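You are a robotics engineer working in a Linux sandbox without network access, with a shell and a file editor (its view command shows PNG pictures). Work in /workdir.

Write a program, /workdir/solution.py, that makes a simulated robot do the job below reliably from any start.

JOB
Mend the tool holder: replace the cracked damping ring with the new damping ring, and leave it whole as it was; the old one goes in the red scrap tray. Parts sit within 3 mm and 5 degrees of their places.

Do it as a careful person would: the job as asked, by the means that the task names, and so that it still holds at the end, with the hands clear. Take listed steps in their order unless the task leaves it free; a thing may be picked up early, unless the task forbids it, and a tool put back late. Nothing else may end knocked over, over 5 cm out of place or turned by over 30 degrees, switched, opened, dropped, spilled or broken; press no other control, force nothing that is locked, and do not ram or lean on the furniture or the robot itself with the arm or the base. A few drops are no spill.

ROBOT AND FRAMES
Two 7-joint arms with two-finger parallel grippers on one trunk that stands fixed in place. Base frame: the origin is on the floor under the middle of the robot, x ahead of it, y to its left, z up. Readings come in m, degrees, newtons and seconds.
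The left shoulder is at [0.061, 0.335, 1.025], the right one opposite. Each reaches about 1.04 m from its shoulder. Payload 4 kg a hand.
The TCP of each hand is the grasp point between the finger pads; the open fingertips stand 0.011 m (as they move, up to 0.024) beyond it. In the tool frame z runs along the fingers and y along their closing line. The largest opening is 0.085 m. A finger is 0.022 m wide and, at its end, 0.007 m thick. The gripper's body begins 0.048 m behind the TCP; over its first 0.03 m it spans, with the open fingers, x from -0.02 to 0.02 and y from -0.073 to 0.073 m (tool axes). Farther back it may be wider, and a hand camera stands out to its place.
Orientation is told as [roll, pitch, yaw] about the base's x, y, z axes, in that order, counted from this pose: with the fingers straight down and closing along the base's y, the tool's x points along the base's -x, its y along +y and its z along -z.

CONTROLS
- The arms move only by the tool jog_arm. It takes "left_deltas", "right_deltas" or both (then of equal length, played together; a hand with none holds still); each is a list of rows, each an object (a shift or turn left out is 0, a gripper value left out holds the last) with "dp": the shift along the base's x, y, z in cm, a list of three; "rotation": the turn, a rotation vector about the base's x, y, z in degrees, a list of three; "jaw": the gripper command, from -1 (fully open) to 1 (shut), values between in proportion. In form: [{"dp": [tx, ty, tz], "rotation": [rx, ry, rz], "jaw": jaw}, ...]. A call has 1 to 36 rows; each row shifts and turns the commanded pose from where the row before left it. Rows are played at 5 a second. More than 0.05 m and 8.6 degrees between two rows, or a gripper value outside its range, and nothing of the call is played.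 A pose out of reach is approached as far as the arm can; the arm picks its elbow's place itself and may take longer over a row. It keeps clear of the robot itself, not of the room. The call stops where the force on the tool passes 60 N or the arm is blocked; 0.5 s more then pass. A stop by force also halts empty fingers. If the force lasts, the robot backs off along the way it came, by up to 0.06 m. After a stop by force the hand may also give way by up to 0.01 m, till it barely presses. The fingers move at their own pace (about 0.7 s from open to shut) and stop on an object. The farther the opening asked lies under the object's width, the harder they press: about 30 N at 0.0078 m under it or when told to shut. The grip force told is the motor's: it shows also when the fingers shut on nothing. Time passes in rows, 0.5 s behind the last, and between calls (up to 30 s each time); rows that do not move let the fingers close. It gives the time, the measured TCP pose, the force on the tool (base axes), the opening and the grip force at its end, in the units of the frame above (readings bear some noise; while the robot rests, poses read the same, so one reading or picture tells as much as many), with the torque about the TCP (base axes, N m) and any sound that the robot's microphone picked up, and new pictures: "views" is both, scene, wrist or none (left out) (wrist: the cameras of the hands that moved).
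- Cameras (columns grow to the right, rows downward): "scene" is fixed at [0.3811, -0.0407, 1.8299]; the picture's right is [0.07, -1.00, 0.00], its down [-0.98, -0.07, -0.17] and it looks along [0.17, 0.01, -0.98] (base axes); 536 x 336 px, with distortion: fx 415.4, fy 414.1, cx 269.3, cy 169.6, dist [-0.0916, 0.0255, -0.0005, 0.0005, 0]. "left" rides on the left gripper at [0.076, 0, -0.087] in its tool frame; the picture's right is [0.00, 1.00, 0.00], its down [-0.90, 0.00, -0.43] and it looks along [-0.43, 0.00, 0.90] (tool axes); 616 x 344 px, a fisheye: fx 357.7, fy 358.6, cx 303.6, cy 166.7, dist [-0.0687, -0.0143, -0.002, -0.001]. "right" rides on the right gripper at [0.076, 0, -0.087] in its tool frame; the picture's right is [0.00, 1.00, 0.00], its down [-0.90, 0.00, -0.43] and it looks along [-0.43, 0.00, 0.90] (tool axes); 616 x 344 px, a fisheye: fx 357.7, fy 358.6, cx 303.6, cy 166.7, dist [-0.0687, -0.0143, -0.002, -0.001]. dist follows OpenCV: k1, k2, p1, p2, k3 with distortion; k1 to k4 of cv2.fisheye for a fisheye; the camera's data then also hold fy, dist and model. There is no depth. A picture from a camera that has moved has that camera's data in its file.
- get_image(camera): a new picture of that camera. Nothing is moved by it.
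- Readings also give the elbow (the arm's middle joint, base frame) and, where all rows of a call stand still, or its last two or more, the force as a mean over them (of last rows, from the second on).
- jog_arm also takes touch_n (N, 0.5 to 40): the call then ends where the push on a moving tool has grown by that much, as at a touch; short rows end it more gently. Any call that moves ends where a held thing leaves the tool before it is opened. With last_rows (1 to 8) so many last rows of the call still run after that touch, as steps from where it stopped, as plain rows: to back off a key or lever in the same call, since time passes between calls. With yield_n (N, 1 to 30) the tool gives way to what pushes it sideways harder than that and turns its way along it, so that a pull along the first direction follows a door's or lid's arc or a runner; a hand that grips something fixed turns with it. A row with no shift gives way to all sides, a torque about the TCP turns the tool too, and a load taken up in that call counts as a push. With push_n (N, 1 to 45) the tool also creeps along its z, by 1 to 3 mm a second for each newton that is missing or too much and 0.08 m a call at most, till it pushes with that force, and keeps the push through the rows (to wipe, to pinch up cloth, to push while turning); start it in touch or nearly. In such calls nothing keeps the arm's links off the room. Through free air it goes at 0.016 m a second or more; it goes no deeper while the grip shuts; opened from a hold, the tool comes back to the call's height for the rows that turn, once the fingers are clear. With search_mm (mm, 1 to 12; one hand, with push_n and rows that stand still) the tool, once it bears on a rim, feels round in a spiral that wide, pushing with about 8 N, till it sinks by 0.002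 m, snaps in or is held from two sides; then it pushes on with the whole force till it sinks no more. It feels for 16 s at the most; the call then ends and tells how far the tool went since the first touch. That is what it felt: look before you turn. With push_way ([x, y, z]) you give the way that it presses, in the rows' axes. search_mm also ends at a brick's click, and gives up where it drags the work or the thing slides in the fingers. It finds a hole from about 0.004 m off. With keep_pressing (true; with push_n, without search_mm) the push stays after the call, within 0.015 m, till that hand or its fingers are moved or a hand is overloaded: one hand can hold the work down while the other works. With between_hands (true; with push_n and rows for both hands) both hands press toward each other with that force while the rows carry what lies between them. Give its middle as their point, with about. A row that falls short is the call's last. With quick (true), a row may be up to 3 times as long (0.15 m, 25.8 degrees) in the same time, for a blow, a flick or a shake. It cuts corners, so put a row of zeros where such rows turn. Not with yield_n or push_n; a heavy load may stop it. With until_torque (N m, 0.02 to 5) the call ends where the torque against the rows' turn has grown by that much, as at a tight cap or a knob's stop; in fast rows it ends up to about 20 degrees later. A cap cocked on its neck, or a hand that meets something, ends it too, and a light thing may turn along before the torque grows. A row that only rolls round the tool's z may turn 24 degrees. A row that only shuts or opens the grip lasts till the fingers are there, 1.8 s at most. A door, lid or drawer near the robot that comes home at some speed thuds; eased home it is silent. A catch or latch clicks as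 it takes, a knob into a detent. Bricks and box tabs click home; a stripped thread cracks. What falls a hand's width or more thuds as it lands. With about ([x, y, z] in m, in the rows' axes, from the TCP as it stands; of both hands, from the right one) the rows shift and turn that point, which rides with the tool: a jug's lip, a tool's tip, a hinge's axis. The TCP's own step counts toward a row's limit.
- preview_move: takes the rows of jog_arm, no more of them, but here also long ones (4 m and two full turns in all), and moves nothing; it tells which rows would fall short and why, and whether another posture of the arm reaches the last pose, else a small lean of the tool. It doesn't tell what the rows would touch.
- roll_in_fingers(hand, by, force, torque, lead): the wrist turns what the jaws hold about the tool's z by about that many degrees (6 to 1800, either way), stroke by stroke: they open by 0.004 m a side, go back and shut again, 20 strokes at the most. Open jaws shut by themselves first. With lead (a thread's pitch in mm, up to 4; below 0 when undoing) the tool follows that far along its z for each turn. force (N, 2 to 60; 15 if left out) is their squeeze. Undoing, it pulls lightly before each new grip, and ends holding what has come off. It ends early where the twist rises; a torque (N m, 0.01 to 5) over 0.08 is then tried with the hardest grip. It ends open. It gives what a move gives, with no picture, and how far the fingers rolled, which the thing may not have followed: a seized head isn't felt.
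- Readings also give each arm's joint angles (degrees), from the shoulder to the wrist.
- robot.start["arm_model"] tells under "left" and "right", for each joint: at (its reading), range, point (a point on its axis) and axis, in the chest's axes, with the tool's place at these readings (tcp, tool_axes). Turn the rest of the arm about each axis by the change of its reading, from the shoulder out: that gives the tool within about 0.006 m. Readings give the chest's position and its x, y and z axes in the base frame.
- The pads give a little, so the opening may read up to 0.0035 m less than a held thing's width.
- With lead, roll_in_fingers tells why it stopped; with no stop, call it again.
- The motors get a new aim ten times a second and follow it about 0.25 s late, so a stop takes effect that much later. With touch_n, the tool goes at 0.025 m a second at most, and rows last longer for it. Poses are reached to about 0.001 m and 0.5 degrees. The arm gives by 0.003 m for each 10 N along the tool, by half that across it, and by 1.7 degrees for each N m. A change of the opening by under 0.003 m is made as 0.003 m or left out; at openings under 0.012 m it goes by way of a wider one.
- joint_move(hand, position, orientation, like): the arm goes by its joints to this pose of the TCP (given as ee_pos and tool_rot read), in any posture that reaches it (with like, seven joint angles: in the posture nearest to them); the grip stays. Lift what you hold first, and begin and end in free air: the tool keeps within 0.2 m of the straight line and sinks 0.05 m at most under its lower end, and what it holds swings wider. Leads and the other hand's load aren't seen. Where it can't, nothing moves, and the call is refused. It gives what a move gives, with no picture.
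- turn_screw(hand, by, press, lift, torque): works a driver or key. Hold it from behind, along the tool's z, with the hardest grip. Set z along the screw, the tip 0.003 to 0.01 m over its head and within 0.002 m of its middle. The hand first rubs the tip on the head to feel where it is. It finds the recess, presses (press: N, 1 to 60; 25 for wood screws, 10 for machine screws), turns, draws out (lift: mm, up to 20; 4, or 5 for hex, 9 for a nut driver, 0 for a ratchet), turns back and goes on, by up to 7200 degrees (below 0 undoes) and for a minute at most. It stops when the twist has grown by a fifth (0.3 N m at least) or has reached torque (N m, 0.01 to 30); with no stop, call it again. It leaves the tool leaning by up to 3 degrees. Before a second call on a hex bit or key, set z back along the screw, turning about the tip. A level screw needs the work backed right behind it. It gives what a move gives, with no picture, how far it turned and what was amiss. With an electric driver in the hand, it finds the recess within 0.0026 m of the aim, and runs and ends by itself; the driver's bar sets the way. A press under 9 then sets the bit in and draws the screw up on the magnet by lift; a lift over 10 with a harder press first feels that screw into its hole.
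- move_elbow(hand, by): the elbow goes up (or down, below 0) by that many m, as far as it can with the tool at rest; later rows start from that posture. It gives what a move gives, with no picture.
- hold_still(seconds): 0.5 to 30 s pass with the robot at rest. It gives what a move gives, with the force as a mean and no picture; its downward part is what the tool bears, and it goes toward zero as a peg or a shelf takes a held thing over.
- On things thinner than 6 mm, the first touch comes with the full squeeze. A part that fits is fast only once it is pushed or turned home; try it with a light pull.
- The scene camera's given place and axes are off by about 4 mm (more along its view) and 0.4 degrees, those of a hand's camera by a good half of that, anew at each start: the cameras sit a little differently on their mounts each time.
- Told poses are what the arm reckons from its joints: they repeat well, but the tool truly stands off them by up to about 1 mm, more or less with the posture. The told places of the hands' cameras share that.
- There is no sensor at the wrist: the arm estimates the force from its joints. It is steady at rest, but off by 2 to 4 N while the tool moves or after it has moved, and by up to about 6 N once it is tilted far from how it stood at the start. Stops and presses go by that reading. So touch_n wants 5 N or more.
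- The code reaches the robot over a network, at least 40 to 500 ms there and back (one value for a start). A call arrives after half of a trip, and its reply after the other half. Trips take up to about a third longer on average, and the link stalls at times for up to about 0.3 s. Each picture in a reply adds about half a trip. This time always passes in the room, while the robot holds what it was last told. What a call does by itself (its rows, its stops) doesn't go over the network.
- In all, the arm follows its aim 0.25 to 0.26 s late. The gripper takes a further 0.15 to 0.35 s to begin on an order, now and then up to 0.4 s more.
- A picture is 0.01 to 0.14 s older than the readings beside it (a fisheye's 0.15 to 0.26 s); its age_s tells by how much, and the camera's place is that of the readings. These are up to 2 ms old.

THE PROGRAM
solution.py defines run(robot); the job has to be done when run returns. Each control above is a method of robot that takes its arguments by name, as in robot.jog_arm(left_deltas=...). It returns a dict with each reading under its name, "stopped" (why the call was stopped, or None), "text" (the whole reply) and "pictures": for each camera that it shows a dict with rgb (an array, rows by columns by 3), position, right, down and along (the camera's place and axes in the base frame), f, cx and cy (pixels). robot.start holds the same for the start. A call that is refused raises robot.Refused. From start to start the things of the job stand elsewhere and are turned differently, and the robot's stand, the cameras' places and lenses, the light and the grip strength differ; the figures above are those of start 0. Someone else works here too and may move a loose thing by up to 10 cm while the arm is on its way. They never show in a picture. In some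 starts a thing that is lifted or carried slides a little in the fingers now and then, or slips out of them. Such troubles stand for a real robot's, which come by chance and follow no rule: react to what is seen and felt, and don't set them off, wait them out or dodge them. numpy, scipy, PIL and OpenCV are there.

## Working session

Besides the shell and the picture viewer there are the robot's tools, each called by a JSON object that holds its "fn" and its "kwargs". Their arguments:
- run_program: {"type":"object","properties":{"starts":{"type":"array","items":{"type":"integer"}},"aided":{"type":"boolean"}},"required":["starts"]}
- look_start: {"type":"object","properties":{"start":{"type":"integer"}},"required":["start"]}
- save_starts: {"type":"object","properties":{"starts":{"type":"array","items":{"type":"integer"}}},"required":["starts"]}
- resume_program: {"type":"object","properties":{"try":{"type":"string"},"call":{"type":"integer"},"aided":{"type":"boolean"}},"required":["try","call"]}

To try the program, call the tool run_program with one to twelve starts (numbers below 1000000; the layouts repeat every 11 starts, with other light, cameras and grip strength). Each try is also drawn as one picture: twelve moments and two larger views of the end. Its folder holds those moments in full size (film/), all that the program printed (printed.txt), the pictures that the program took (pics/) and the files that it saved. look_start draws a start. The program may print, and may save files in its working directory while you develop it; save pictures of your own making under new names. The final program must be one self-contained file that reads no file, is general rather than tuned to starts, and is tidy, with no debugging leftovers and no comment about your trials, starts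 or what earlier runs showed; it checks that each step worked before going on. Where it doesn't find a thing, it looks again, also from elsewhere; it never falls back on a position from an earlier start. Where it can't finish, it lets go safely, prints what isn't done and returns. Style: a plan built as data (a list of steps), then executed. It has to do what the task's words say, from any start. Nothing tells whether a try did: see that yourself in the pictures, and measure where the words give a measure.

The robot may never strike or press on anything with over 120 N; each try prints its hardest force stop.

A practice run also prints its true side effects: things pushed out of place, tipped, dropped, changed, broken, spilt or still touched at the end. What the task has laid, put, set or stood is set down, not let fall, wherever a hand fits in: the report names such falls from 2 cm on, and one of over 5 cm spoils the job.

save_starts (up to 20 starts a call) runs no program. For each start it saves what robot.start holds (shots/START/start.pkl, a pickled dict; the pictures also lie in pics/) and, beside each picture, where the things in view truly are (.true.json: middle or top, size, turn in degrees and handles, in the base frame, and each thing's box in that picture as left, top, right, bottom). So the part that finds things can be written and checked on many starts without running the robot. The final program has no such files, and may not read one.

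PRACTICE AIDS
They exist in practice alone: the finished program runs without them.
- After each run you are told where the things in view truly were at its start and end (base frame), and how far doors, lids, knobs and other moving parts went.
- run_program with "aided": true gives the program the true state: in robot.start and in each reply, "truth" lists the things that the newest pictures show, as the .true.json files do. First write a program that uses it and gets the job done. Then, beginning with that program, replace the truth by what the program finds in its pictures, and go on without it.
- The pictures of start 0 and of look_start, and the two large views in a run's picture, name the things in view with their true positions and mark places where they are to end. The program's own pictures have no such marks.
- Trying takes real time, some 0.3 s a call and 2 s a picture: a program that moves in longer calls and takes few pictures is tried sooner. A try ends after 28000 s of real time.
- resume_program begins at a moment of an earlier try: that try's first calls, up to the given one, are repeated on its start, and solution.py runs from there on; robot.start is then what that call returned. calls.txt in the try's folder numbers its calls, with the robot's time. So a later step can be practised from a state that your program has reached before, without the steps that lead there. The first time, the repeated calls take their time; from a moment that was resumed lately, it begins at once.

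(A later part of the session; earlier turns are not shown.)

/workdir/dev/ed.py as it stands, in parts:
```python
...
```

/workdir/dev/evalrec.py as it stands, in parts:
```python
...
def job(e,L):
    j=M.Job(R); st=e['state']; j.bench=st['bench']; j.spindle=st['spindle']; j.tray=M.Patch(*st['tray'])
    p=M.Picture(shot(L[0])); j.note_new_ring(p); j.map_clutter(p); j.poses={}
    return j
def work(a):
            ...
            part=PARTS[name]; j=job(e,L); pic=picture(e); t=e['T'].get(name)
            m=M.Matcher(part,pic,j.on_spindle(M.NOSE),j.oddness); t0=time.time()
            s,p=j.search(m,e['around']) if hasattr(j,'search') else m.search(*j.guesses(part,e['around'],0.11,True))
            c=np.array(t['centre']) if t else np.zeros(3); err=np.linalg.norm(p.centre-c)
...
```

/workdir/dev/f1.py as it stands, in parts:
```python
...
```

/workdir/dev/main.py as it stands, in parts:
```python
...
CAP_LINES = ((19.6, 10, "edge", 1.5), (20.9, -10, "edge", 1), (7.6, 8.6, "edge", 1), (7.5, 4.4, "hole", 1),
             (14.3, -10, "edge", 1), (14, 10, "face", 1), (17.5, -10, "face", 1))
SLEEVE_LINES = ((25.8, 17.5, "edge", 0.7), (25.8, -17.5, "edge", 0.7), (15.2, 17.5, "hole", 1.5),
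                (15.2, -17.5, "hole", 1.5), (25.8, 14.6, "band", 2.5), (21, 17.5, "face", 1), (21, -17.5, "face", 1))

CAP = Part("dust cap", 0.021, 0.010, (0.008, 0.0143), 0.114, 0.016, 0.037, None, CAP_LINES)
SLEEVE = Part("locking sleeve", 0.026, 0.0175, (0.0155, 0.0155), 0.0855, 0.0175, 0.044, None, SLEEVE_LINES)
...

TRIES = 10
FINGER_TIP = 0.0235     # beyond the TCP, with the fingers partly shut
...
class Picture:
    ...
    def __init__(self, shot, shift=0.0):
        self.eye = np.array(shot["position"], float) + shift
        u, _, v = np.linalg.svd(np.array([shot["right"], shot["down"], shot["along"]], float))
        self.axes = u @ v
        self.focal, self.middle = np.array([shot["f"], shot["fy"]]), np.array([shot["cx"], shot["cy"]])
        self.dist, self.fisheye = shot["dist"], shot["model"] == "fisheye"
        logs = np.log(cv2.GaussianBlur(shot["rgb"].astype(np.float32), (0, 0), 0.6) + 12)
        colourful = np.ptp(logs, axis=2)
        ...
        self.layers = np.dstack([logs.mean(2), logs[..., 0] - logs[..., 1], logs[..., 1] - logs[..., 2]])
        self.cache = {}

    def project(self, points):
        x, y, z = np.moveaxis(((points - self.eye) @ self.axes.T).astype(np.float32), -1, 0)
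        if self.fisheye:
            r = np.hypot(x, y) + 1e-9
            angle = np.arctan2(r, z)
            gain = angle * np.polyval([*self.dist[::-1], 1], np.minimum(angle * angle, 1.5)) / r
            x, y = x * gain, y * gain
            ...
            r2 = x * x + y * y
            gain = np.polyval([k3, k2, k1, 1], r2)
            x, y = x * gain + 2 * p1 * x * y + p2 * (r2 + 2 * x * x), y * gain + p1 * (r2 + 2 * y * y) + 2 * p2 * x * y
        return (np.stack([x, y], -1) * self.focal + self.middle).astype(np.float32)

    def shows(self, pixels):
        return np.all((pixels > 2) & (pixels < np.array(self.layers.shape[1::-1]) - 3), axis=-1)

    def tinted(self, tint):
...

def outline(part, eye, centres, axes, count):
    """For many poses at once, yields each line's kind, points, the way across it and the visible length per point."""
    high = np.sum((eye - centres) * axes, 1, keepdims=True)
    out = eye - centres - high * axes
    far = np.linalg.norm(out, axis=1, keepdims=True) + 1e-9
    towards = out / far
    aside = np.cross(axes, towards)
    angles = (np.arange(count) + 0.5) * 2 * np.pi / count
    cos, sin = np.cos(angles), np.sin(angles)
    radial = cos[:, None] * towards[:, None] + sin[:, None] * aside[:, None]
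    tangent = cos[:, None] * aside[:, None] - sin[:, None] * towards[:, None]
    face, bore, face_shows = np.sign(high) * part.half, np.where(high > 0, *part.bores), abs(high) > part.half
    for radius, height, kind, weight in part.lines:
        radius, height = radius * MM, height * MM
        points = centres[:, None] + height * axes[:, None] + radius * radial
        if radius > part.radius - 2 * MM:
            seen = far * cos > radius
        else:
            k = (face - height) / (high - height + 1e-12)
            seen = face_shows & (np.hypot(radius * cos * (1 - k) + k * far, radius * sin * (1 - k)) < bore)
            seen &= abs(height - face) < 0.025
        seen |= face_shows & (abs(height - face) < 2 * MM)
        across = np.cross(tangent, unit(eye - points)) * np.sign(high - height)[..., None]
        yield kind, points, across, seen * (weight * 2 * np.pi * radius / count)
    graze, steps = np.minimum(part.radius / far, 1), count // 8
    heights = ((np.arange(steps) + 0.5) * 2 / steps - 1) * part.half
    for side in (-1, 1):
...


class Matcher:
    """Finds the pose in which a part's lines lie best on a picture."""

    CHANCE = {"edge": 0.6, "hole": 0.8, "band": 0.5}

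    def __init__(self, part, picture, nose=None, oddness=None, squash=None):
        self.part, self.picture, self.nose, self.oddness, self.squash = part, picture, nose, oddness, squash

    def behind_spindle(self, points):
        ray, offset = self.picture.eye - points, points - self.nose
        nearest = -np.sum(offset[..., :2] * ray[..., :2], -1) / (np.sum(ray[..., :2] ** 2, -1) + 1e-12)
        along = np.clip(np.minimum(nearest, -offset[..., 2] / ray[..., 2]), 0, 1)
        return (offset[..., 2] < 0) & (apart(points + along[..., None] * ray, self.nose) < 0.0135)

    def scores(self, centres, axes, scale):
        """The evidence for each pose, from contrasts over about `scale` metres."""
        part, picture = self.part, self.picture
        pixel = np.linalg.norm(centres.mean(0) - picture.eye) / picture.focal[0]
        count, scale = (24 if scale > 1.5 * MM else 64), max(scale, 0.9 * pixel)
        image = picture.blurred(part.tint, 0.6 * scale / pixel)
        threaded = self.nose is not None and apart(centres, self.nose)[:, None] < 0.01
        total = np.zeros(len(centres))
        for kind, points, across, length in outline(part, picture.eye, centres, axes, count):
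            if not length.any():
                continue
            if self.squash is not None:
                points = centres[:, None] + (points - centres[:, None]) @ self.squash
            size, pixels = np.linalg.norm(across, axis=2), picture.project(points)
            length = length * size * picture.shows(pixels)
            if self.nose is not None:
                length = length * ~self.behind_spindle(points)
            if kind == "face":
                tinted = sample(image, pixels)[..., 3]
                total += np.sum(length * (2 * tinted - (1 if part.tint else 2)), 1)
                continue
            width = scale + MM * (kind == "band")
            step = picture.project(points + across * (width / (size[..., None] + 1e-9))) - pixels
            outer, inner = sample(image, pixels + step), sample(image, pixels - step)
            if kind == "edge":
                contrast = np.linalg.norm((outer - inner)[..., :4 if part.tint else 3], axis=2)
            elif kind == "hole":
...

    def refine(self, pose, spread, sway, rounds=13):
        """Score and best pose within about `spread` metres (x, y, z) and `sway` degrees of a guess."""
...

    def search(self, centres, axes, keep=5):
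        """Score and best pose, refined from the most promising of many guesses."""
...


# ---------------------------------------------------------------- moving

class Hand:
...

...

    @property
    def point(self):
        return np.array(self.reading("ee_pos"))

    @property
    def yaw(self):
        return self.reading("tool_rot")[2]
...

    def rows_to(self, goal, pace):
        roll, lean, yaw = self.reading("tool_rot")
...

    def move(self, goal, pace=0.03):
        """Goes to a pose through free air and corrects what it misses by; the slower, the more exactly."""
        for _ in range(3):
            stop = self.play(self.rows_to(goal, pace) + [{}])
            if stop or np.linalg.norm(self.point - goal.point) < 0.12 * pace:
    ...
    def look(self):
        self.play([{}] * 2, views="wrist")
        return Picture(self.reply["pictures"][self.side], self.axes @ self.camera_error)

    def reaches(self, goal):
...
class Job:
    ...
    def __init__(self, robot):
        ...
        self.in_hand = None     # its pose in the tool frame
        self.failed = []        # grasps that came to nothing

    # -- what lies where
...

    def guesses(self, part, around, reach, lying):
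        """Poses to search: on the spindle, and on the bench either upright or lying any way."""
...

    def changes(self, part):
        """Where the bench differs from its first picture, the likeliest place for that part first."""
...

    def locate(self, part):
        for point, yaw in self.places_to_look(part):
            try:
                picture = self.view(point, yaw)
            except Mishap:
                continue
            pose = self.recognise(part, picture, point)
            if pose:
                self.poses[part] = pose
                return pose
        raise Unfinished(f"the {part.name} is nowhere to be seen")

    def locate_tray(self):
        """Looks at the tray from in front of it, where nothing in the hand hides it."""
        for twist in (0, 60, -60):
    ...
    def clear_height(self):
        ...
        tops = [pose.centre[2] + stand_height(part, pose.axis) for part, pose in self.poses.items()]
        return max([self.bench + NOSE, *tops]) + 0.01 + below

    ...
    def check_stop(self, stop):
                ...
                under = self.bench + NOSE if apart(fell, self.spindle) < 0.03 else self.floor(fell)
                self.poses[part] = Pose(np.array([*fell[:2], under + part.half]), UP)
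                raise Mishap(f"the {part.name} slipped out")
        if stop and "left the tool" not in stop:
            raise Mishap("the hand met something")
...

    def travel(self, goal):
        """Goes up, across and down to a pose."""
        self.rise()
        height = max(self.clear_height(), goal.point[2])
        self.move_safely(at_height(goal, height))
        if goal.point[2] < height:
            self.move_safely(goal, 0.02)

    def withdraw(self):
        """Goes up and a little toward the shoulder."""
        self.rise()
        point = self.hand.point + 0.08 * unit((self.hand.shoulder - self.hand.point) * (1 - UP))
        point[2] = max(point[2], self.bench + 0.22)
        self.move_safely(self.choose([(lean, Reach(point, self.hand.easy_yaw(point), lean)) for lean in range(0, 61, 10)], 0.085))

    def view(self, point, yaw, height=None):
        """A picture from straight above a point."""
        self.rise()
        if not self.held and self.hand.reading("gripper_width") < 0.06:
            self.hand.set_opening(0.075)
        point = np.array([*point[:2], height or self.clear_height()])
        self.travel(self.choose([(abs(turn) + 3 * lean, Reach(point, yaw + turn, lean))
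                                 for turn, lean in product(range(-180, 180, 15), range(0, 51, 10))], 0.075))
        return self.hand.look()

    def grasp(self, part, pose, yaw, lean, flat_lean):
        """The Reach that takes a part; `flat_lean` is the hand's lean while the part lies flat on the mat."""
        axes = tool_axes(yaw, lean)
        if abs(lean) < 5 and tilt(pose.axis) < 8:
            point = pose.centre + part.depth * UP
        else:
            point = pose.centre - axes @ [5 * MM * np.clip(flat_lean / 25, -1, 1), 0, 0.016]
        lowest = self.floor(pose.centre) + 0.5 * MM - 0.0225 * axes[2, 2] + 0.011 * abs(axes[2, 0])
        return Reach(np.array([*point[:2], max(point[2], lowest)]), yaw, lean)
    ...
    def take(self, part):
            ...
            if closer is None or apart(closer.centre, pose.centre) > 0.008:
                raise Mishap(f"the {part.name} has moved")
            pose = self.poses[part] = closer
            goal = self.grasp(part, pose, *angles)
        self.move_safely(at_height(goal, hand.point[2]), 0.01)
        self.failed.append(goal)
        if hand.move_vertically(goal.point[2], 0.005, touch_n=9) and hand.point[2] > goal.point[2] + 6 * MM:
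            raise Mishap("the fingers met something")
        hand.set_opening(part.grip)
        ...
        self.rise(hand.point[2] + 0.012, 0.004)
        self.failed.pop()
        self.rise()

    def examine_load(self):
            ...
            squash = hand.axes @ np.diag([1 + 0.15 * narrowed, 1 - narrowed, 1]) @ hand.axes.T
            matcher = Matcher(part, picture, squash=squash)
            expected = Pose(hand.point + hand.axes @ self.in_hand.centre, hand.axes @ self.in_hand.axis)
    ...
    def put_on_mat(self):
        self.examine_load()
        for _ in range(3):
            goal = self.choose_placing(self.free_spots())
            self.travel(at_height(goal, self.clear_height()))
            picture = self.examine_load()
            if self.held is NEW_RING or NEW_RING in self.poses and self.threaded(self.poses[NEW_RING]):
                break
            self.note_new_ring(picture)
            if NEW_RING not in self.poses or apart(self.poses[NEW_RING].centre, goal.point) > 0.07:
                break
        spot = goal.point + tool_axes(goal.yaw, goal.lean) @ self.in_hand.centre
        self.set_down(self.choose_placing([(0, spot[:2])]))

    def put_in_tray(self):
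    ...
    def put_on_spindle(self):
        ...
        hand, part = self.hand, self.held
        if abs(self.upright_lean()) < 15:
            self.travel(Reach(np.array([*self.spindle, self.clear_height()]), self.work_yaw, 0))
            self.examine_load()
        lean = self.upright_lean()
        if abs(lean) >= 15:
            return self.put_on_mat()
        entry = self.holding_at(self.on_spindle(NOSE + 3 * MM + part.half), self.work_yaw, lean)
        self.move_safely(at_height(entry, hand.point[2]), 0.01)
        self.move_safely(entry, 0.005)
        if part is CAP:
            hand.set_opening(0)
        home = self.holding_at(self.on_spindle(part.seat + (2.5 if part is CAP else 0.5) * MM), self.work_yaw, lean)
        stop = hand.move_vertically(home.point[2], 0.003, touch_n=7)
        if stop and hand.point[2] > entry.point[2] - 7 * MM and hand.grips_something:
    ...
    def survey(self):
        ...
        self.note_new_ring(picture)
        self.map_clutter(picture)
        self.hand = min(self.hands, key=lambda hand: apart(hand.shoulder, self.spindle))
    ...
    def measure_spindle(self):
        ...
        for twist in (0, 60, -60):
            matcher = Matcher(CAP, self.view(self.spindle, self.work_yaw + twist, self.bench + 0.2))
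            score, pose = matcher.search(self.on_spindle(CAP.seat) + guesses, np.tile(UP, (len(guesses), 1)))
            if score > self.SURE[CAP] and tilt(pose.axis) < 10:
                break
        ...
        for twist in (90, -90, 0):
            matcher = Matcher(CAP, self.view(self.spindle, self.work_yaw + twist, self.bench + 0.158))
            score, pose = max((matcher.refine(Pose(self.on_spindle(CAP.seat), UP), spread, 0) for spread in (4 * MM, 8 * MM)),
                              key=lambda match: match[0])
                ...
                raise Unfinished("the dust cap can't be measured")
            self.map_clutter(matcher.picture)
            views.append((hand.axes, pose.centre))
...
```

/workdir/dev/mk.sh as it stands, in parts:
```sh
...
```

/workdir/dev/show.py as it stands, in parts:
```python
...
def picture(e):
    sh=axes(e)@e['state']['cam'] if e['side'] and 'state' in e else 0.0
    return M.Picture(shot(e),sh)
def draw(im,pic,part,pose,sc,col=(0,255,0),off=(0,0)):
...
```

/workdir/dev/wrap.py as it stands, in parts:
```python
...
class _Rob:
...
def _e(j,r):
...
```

View /workdir/tmp/m.png

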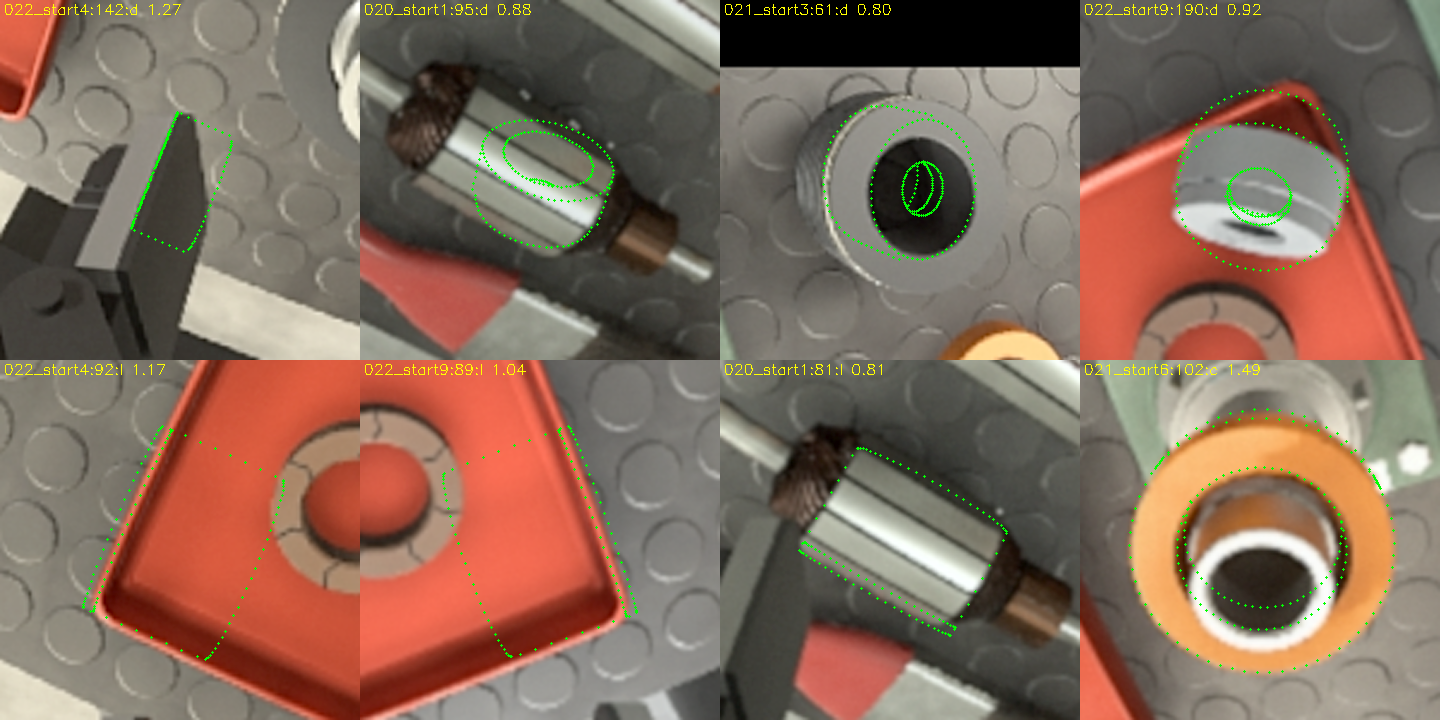

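```bash
cd /workdir && cat > tmp/e.py <<'E'
import sys; sys.path.insert(0,'dev')
from ed import *
ed([
("""(14.3, -10, "edge", 1), (14, 10, "face", 1), (17.5, -10, "face", 1))""","""(14.3, -10, "edge", 1), (14, 10, "face", 1), (17.5, -10, "face", 1), (20.9, -2, "face", 1))"""),
("""(25.8, 14.6, "band", 2.5), (21, 17.5, "face", 1), (21, -17.5, "face", 1))""","""(25.8, 14.6, "band", 2.5),
                (21, 17.5, "face", 1), (21, -17.5, "face", 1), (25.8, 0, "face", 1))"""),
("0.114, 0.016, 0.037,","0.114, 0.016, 0.034,"),
("TRIES = 10","TRIES = 14"),
("""        self.cache = {}
""","""        self.open_view = np.pad(np.ones(np.array(logs.shape[:2]) - 6, np.uint8), 3)
        self.cache = {}
"""),
("""        return np.all((pixels > 2) & (pixels < np.array(self.layers.shape[1::-1]) - 3), axis=-1)
""","""        return sample(self.open_view, np.atleast_3d(pixels.T).T).reshape(pixels.shape[:-1]) > 0

    def hide(self, corners):
        \"\"\"Rules out the pixels that a convex body covers.\"\"\"
        cv2.fillConvexPoly(self.open_view, cv2.convexHull(self.project(corners).astype(np.int32)), 0)
"""),
("""        return Picture(self.reply["pictures"][self.side], self.axes @ self.camera_error)
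""","""        picture = Picture(self.reply["pictures"][self.side], self.axes @ self.camera_error)
        pad = self.reading("gripper_width") / 2
        finger = [(x, y, z) for x in (-0.012, 0.012) for y, z in ((pad, 0.018), (pad + 0.01, 0.018), (pad, -0.05), (0.075, -0.04))]
        for side in (-1, 1) * (not self.grips_something):
            picture.hide(self.point + np.array(finger) * [1, side, 1] @ self.axes.T)
        return picture
"""),
])
between("def outline(part","    graze, steps",'''def outline(part, eye, centres, axes, count):
    """For many poses at once, yields each line's kind, points, the way across it and the visible length per point."""
    high = np.sum((eye - centres) * axes, 1, keepdims=True)
    out = eye - centres - high * axes
    far = np.linalg.norm(out, axis=1, keepdims=True) + 1e-9
    towards = out / far
    aside = np.cross(axes, towards)
    angles = (np.arange(count, dtype=np.float32) + 0.5) * 2 * np.pi / count
    cos, sin = np.cos(angles), np.sin(angles)
    radial = cos[:, None] * towards[:, None] + sin[:, None] * aside[:, None]
    normal = np.cross(cos[:, None] * aside[:, None] - sin[:, None] * towards[:, None], unit(eye - centres)[:, None])
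    face, bore = np.sign(high) * part.half, np.where(high > 0, *np.float32(part.bores))
    face_on = np.clip(3 * (abs(high) - part.half) / far, 0, 1)
    for radius, height, kind, weight in part.lines:
        radius, height = radius * MM, height * MM
        depth = abs(height - face)
        if radius > part.radius - 2 * MM:
            seen = far * cos > radius
        else:
            k = (face - height) / (high - height + 1e-9)
            seen = face_on * (depth < 0.025) * (np.hypot(radius * cos * (1 - k) + k * far, radius * sin * (1 - k)) < bore)
        seen = np.maximum(seen, face_on * (depth < 2 * MM))
        points = (centres + height * axes)[:, None] + radius * radial
        yield kind, points, normal * np.sign(high - height)[..., None], seen * (weight * 2 * np.pi * radius / count)
''')
ed([("heights = ((np.arange(steps) + 0.5) * 2 / steps - 1) * part.half","heights = ((np.arange(steps, dtype=np.float32) + 0.5) * 2 / steps - 1) * part.half")])
between("class Matcher:","    def refine(self",'''class Matcher:
    """Finds the pose in which a part's lines lie best on one or more pictures."""

    CHANCE = {"edge": 0.6, "hole": 0.8, "band": 0.5}

    def __init__(self, part, pictures, nose=None, oddness=None, squash=None):
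        self.part, self.pictures, self.nose, self.oddness, self.squash = part, pictures, nose, oddness, squash

    def behind_spindle(self, eye, points):
        ray, offset = eye - points, points - self.nose.astype(np.float32)
        nearest = -np.sum(offset[..., :2] * ray[..., :2], -1) / (np.sum(ray[..., :2] ** 2, -1) + 1e-9)
        along = np.clip(np.minimum(nearest, -offset[..., 2] / ray[..., 2]), 0, 1)
        return (offset[..., 2] < 0) & (apart(offset, -along[..., None] * ray) < 0.0135)

    def evidence(self, picture, centres, axes, scale):
        """How well one picture shows each pose, from contrasts over about `scale` metres."""
        part, eye = self.part, picture.eye
        pixel = float(np.linalg.norm(centres.mean(0) - eye) / picture.focal[0])
        count, scale = (24 if scale > 1.5 * MM else 64), max(float(scale), 0.9 * pixel)
        image = picture.blurred(part.tint, 0.6 * scale / pixel)
        threaded = self.nose is not None and apart(centres, self.nose)[:, None] < 0.01
        edges, tinted, faces = np.zeros((3, len(centres)))
        for kind, points, across, length in outline(part, eye, centres, axes, count):
            if not length.any():
                continue
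            if self.squash is not None:
                points = centres[:, None] + (points - centres[:, None]) @ self.squash
            size, pixels = np.linalg.norm(across, axis=2), picture.project(points)
            length = length * size * picture.shows(pixels) / (2 * np.pi * part.radius)
            if self.nose is not None:
                length = length * ~self.behind_spindle(eye, points)
            if kind == "face":
                tinted += np.sum(length * sample(image, pixels)[..., 3], 1)
                faces += np.sum(length, 1)
                continue
            width = scale + MM * (kind == "band")
            step = picture.project(points + across * (width / (size[..., None] + 1e-9))) - pixels
            outer, inner = sample(image, pixels + step), sample(image, pixels - step)
            if kind == "edge":
                contrast = np.linalg.norm((outer - inner)[..., :4 if part.tint else 3], axis=2)
            elif kind == "hole":
                contrast = (outer - inner)[..., 0]
                contrast = np.where(threaded, abs(contrast), contrast)
            else:
                middle, paleness = sample(image, pixels), np.float32([1.6, 1.2, 1.2, 0])
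                contrast = np.minimum((middle - outer) @ paleness, (middle - inner) @ paleness)
            edges += np.sum(length * (np.log1p(np.maximum(contrast, 0) / 0.1) - self.CHANCE[kind]), 1)
        share = np.minimum(tinted / (0.75 * faces + 1e-9), 1)
        return np.minimum(edges, edges * share) + (tinted if part.tint else 0) - (faces - tinted)

    def scores(self, centres, axes, scale):
        centres, axes = np.float32(centres), np.float32(axes)
        scores = np.mean([self.evidence(picture, centres, axes, scale) for picture in self.pictures], axis=0)
        return scores - (self.oddness(self.part, centres, axes) if self.oddness else 0)

''')
between("    def search(self, centres","# ---------------------------------------------------------------- moving",'''    def search(self, centres, axes, keep=8):
        """(score, pose) pairs refined from the most promising of many guesses, the best first."""
        scores = np.concatenate([self.scores(centres[i:i + 1000], axes[i:i + 1000], 2.5 * MM)
                                 for i in range(0, len(centres), 1000)])
        found = []
        for _ in range(keep):
            best = np.argmax(scores)
            found.append(self.refine(Pose(centres[best], axes[best]), 3.5 * MM, 9))
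            scores[(np.linalg.norm(centres - centres[best], axis=1) < 0.012) & (axes @ axes[best] > 0.85)] = -np.inf
        return sorted(found, key=lambda match: -match[0])


''')
ed([("""        self.eye = np.array(shot["position"], float) + shift
""","""        self.eye = np.float32(np.array(shot["position"]) + shift)
"""),
("""        self.axes = u @ v
        self.focal, self.middle = np.array([shot["f"], shot["fy"]]), np.array([shot["cx"], shot["cy"]])
        self.dist, self.fisheye = shot["dist"], shot["model"] == "fisheye"
""","""        self.axes = np.float32(u @ v)
        self.focal, self.middle = np.float32([shot["f"], shot["fy"]]), np.float32([shot["cx"], shot["cy"]])
        self.dist, self.fisheye = np.float32(shot["dist"]), shot["model"] == "fisheye"
"""),
("""        x, y, z = np.moveaxis(((points - self.eye) @ self.axes.T).astype(np.float32), -1, 0)
""","""        x, y, z = np.tensordot(self.axes, np.float32(points) - self.eye, (1, -1))
"""),
("np.polyval([*self.dist[::-1], 1], np.minimum(angle * angle, 1.5))","np.polyval(np.float32([*self.dist[::-1], 1]), np.minimum(angle * angle, 1.5))"),
("np.polyval([k3, k2, k1, 1], r2)","np.polyval(np.float32([k3, k2, k1, 1]), r2)"),
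("return (np.stack([x, y], -1) * self.focal + self.middle).astype(np.float32)","return np.stack([x, y], -1) * self.focal + self.middle"),
("        return sample(self.open_view, np.atleast_3d(pixels.T).T).reshape(pixels.shape[:-1]) > 0\n","        return sample(self.open_view, pixels) > 0\n"),
("""        self.failed = []        # grasps that came to nothing
""","""        self.doubtful = set()   # parts that may have tumbled since
        self.failed = []        # poses of the hand that came to nothing
"""),
])
between("    def guesses(self","    def changes(self",'''    def guesses(self, part, around, reach, step, lifts):
        """Poses to search, on the spindle and on the bench round a point, with axes `step` degrees apart."""
        axes = []
        for angle in range(0, 91 if part.tint else 181, step):
            count = max(1, round(360 / step * np.sin(np.radians(angle))))
            axes += [Rotation.from_euler("yz", [angle, 360 * i / count], degrees=True).apply(UP) for i in range(count)]
        spots = around[:2] + np.array(list(product(np.arange(-reach, reach, 4 * MM), repeat=2)))
        spots = spots[apart(spots, around) < reach]
        off = apart(spots, self.spindle)
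        under = np.max([self.floor(spots)] + [self.bench + top * (off < radius) for radius, top in HOLDER], axis=0)
        hung = [self.on_spindle(height) for height in np.arange(part.seat, NOSE + 0.025, 3 * MM)]
        centres = [np.vstack([np.c_[spots, under + lift + stand_height(part, axis)] for lift in lifts] + hung) for axis in axes]
        return np.vstack(centres), np.repeat(axes, len(centres[0]), axis=0)

    def oddness(self, part, centres, axes):
        """A penalty for poses in which a part wouldn't rest by itself, or would lie in another thing."""
        hovering = centres[:, 2] - self.floor(centres) - stand_height(part, axes.T)
        askew = apart(axes, UP) / 0.2
        lying = abs(hovering) / 0.012 + np.minimum(askew, abs(axes[:, 2]) / 0.2)
        threaded = apart(centres, self.spindle) / 0.008 + askew
        odd = np.minimum(np.minimum(lying, threaded), 1)
        for other, pose in self.poses.items():
            if other is not part:
                odd += 2 * (np.linalg.norm(centres - pose.centre, axis=1) < 0.012)
        return 0.3 * self.SURE[part] * odd + 100 * np.maximum(-hovering - 3 * MM, 0)

    def matcher(self, part, *pictures):
        return Matcher(part, pictures, self.on_spindle(NOSE), self.oddness)

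    def accept(self, matcher, score, pose):
        """A match sharpened by what the part must be resting on, or None if it is too weak."""
        part = matcher.part
        if score < self.SURE[part] * (1.4 if self.clutter[cell(pose.centre)] else 1):
            return None
        if part.tint and pose.axis[2] < 0:
            pose = Pose(pose.centre, -pose.axis)
        if self.threaded(pose):
            if apart(pose.centre, self.spindle) < 5 * MM and (tilt(pose.axis) < 5 or pose.centre[2] < self.bench + 0.092):
                return matcher.refine(Pose(np.array([*self.spindle, pose.centre[2]]), UP), UP * 3 * MM, 0)[1]
            return pose
        rest = self.floor(pose.centre) + part.half
        if abs(pose.axis[2]) > np.cos(np.radians(7)) and pose.centre[2] < rest + 3 * MM:
            level = Pose(np.array([*pose.centre[:2], rest]), UP * np.sign(pose.axis[2]))
            return matcher.refine(level, (1 - UP) * 2.5 * MM, 0)[1]
        return pose

    def recognise(self, part, picture):
        """A part's pose if the picture shows it about where it was last seen, else None."""
        matcher = self.matcher(part, picture)
        return self.accept(matcher, *matcher.refine(self.poses[part], 3 * MM, 3))

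    def inspect(self, part, point):
        """The pose of a part near a point, however it lies, from two views; or None."""
        first = self.view(point, bearing(self.spindle - point[:2]) if apart(point, self.spindle) > 0.03 else self.work_yaw)
        second = self.view(point, self.hand.yaw - np.copysign(90, wrap(self.hand.yaw - self.work_yaw)))
        matcher = self.matcher(part, first, second)
        return self.accept(matcher, *matcher.search(*self.guesses(part, point, 0.024, 18, (0, 0.008)))[0])

    def look_for(self, part, point, yaw):
        picture = self.view(point, yaw)
        if part in self.poses and part not in self.doubtful:
            pose = self.recognise(part, picture)
            if pose and tilt(pose.axis) < 1:
                return pose
        tried = []
        for score, rough in self.matcher(part, picture).search(*self.guesses(part, point, 0.1, 45, (0,))):
            if score > 0.55 * self.SURE[part] and len(tried) < 2 and np.all(apart(tried or [[9, 9]], rough.centre) > 0.02):
                tried.append(rough.centre[:2])
                pose = self.inspect(part, rough.centre)
                if pose:
                    return pose
        return None

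''')
between("    def locate(self, part):","    def locate_tray(self",'''    def locate(self, part):
        for point, yaw in self.places_to_look(part):
            try:
                pose = self.look_for(part, point, yaw)
            except Mishap:
                continue
            if pose:
                self.poses[part] = pose
                self.doubtful.discard(part)
                self.clutter &= apart(GRID, pose.centre) > part.radius
                return pose
        raise Unfinished(f"the {part.name} is nowhere to be seen")

''')
ed([("""            matcher = Matcher(part, picture, squash=squash)""","""            matcher = Matcher(part, [picture], squash=squash)"""),
("""            matcher = Matcher(CAP, self.view(self.spindle, self.work_yaw + twist, self.bench + 0.2))
            score, pose = matcher.search(self.on_spindle(CAP.seat) + guesses, np.tile(UP, (len(guesses), 1)))
""","""            matcher = Matcher(CAP, [self.view(self.spindle, self.work_yaw + twist, 0.2)])
            score, pose = matcher.search(self.on_spindle(CAP.seat) + guesses, np.tile(UP, (len(guesses), 1)))[0]
"""),
("""            matcher = Matcher(CAP, self.view(self.spindle, self.work_yaw + twist, self.bench + 0.158))
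""","""            picture = self.view(self.spindle, self.work_yaw + twist)
            matcher = Matcher(CAP, [picture])
"""),
("self.map_clutter(matcher.picture)","self.map_clutter(picture)"),
("""                self.poses[part] = Pose(np.array([*fell[:2], under + part.half]), UP)
""","""                self.poses[part] = Pose(np.array([*fell[:2], under + part.half]), UP)
                self.doubtful.add(part)
"""),
("return max([self.bench + NOSE, *tops]) + 0.01 + below","return max([self.bench + NOSE, *tops]) + (0.02 if self.held else 0.01) + below"),
("""                raise Mishap(f"the {part.name} has moved")
            pose = self.poses[part] = closer
            goal = self.grasp(part, pose, *angles)
""","""                raise Mishap(f"the {part.name} has moved")
            if abs(closer.axis[2]) > 0.999:
                pose = self.poses[part] = closer
                goal = self.grasp(part, pose, *angles)
"""),
("""        self.failed.append(goal)
        if hand.move_vertically""","""        self.failed.append(goal)
        self.doubtful.add(part)
        if hand.move_vertically"""),
("""        self.failed.pop()
""","""        self.failed.pop()
        self.doubtful.discard(part)
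"""),
("""        if abs(self.upright_lean()) < 15:
            self.travel(Reach(np.array([*self.spindle, self.clear_height()]), self.work_yaw, 0))
            self.examine_load()
        lean = self.upright_lean()
        if abs(lean) >= 15:
            return self.put_on_mat()
        entry = self.holding_at(self.on_spindle(NOSE + 3 * MM + part.half), self.work_yaw, lean)
        self.move_safely(at_height(entry, hand.point[2]), 0.01)
        self.move_safely(entry, 0.005)
""","""        self.examine_load()
        for gap in (0.022, 0.008, 0.003):
            lean = self.upright_lean()
            entry = self.holding_at(self.on_spindle(NOSE + gap + part.half), self.work_yaw, lean)
            if abs(lean) > 15 or not hand.reaches(entry):
                return self.put_on_mat()
            if gap > 0.02:
                self.travel(entry)
            else:
                self.move_safely(entry, 0.005)
            if gap > 0.005:
                self.examine_load()
"""),
("stop = hand.move_vertically(home.point[2], 0.003, touch_n=7)","stop = hand.move_vertically(home.point[2], 0.003, touch_n=12 if part is NEW_RING else 7)"),
])
between("    def rows_to(self","    def move(self",'''    def rows(self, goals, pace, turn=8):
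        """Rows that lead from the present pose through some goals, in steps of `pace` metres and `turn` degrees."""
        roll, lean, yaw = self.reading("tool_rot")
        point, begin, rows = self.point, np.array([roll, lean, self.unwound(self.point, yaw)]), []
        for goal in goals:
            end = np.array([0, goal.lean, self.unwound(goal.point, goal.yaw)])
            count = int(np.ceil(max(np.linalg.norm(goal.point - point) / pace, np.sum(abs(end - begin)) / turn, 1)))
            turns = Rotation.from_euler("xyz", np.linspace(begin, end, count + 1), degrees=True)
            rows += [{"dp": (100 * (goal.point - point) / count).tolist(), "rotation": step.tolist()}
                     for step in (turns[1:] * turns[:-1].inv()).as_rotvec(degrees=True)]
            point, begin = goal.point, end
        return rows

    def can_follow(self, goals):
        rows = self.rows(goals, 0.08, 20)[:36]
        return "every row is in reach" in self.robot.preview_move(**{f"{self.side}_deltas": rows})["text"]

    def drawn_in(self, pose, by):
        return pose._replace(point=pose.point + by * unit((self.shoulder - pose.point) * (1 - UP)))

''')
ed([("self.play(self.rows_to(goal, pace) + [{}])","self.play(self.rows([goal], pace) + [{}])"),
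("""    @property
    def axes(self):""","""    @property
    def pose(self):
        return Reach(self.point, self.yaw, self.reading("tool_rot")[1])

    @property
    def axes(self):""")])
between("    def travel(self, goal):","    def grasp(self, part",'''    def travel(self, goal):
        """Goes up, across and down to a pose; nearer the shoulder where the wrist needs that to turn."""
        self.rise()
        hand, above = self.hand, at_height(goal, max(self.clear_height(), goal.point[2]))
        for by in np.arange(0, 0.21, 0.04):
            way = [hand.drawn_in(hand.pose, by), hand.drawn_in(above, by)] * bool(by) + [above]
            if hand.can_follow(way + [goal]):
                break
        else:
            self.failed.append(goal)
            raise Mishap("a pose is out of reach")
        for pose in way:
            self.move_safely(pose)
        if goal.point[2] < above.point[2]:
            self.move_safely(goal, 0.02)

    def withdraw(self):
        """Goes up and a little toward the shoulder."""
        self.rise()
        point = at_height(self.hand.drawn_in(self.hand.pose, 0.08), self.bench + 0.22).point
        self.travel(self.choose([(lean, Reach(point, self.hand.easy_yaw(point), lean)) for lean in range(0, 61, 10)], 0.085))

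    def view(self, point, yaw, height=NOSE + 0.04):
        """A picture from straight above a point."""
        self.rise()
        if not self.held and self.hand.reading("gripper_width") < 0.06:
            self.hand.set_opening(0.075)
        heights = [self.clear_height()] * bool(self.held) or [self.bench + height, self.bench + height + 0.04]
        self.travel(self.choose([(abs(turn) + 3 * lean + 1000 * z, Reach(np.array([*point[:2], z]), yaw + turn, lean))
                                 for turn, lean, z in product(range(-180, 180, 15), range(0, 51, 10), heights)], 0.075))
        return self.hand.look()

''')
W='/workdir/dev/wrap.py'
between("def _b(j,part","def _e(j,r)",'''def _b(j,part,pic): _SC.clear(); _LOG[-1].update(tag='rec',part=part.name,around=j.hand.point,state=_state(j))
_patch(Job,'recognise',_b,lambda j,r,part,*a,**k:_say('    REC',part.name,_SC,_err(part,r)))
def _g(j,r,part,around,reach,*a):
    if reach>0.05: _LOG[-1].update(tag='rec',part=part.name,around=around,state=_state(j))
    else: _LOG[-1].update(tag='inspect',part=part.name,around=around,state=_state(j))
_patch(Job,'guesses',after=_g)
_patch(Matcher,'search',after=lambda m,r,*a,**k:_say('    SEARCH',m.part.name,len(m.pictures),' '.join('%.2f@%.0f,%.0f,%.0f/%.0f'%(s,*p.centre*1000,tilt(p.axis)) for s,p in r[:4])))
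_patch(Job,'inspect',after=lambda j,r,part,*a:_say('    INSPECT',part.name,_err(part,r)))
''',W)
ed([("r=_fault(s.r,name,kw); _Rob.n+=1","r=_fault(s.r,name,kw); _Rob.n+=name!='preview_move'\n            if name=='preview_move':\n                if 'every row' not in r['text']: _say('    PREVIEW',r['text'][:110].replace('\\n',' '))\n                return r")],W)
ed([("m=M.Matcher(part,pic,j.on_spindle(M.NOSE),j.oddness)","m=j.matcher(part,pic)"),
("s,p=j.search(m,e['around']) if hasattr(j,'search') else m.search(*j.guesses(part,e['around'],0.11,True))","s,p=m.search(*j.guesses(part,e['around'],0.1,45,(0,)))[0]"),
("j.poses={}\n","j.poses={PARTS[k]:M.Pose(*v) for k,v in st['poses'].items()}\n")],'/workdir/dev/evalrec.py')
ed([("""    return M.Picture(shot(e),sh)""","""    if not e['side']: return M.Picture(shot(e))
    class R: start=e['r']; jog_arm=staticmethod(lambda **k:dict(e['r'],text='',stopped=None))
    h=M.Hand(R,e['side']); h.camera_error=e['state']['cam'] if 'state' in e else np.zeros(3)
    return h.look()""")],'/workdir/dev/show.py')
E
python3 tmp/e.py; sh dev/mk.sh dev/f1.py
cat > tmp/a.py <<'E'
import sys; sys.path.insert(0,'dev')
from evalrec import *
L=load('022_start9'); ims=[]
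for n in (164,190):
    e=[e for e in L if e['n']==n][0]; pic=picture(e); j=job(e,L)
    im=shot(e)['rgb'][...,::-1].copy(); im[pic.open_view==0,0]=200; ims.append(im)
    for part in (M.CAP,M.SLEEVE,M.OLD_RING):
        t=time.time(); r=j.matcher(part,pic).search(*j.guesses(part,e['around'],0.1,45,(0,))); print(part.name,[(round(float(s),2),np.round(p.centre*1000).tolist(),round(M.tilt(p.axis))) for s,p in r[:3]],round(time.time()-t,1))
    t=time.time(); r=j.matcher(M.CAP,pic).search(*j.guesses(M.CAP,np.array(e['T']['dust cap']['centre']),0.024,18,(0,0.008))); print([(round(float(s),2),np.round(p.centre*1000).tolist(),round(M.tilt(p.axis))) for s,p in r[:3]],round(time.time()-t,1))
mont(ims,cols=2)
E
python3 tmp/a.py
```

```text
dust cap [(1.73, [581.0, 209.0, 878.0], 126), (1.38, [584.0, 207.0, 881.0], 77), (1.32, [587.0, 206.0, 888.0], 29)] 3.8
locking sleeve [(1.79, [619.0, 92.0, 935.0], 0), (1.08, [619.0, 91.0, 963.0], 179), (1.06, [620.0, 92.0, 952.0], 15)] 3.1
cracked ring [(-0.0, [719.0, 77.0, 875.0], 90), (-0.0, [704.0, 49.0, 875.0], 90), (-0.0, [708.0, 51.0, 875.0], 90)] 2.5
[(1.73, [581.0, 209.0, 878.0], 124), (1.65, [582.0, 208.0, 883.0], 135), (1.61, [582.0, 208.0, 882.0], 134)] 2.8
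dust cap [(1.73, [601.0, 195.0, 877.0], 58), (1.14, [601.0, 195.0, 878.0], 121), (1.14, [601.0, 194.0, 878.0], 120)] 3.5
locking sleeve [(1.45, [619.0, 91.0, 937.0], 1), (0.93, [619.0, 91.0, 963.0], 174), (0.71, [607.0, 200.0, 883.0], 98)] 3.0
cracked ring [(4.23, [555.0, 229.0, 859.0], 1), (4.23, [556.0, 229.0, 859.0], 1), (4.23, [556.0, 229.0, 859.0], 1)] 2.7
[(1.73, [601.0, 195.0, 877.0], 58), (1.14, [601.0, 195.0, 878.0], 121), (1.14, [601.0, 194.0, 878.0], 120)] 2.7
```

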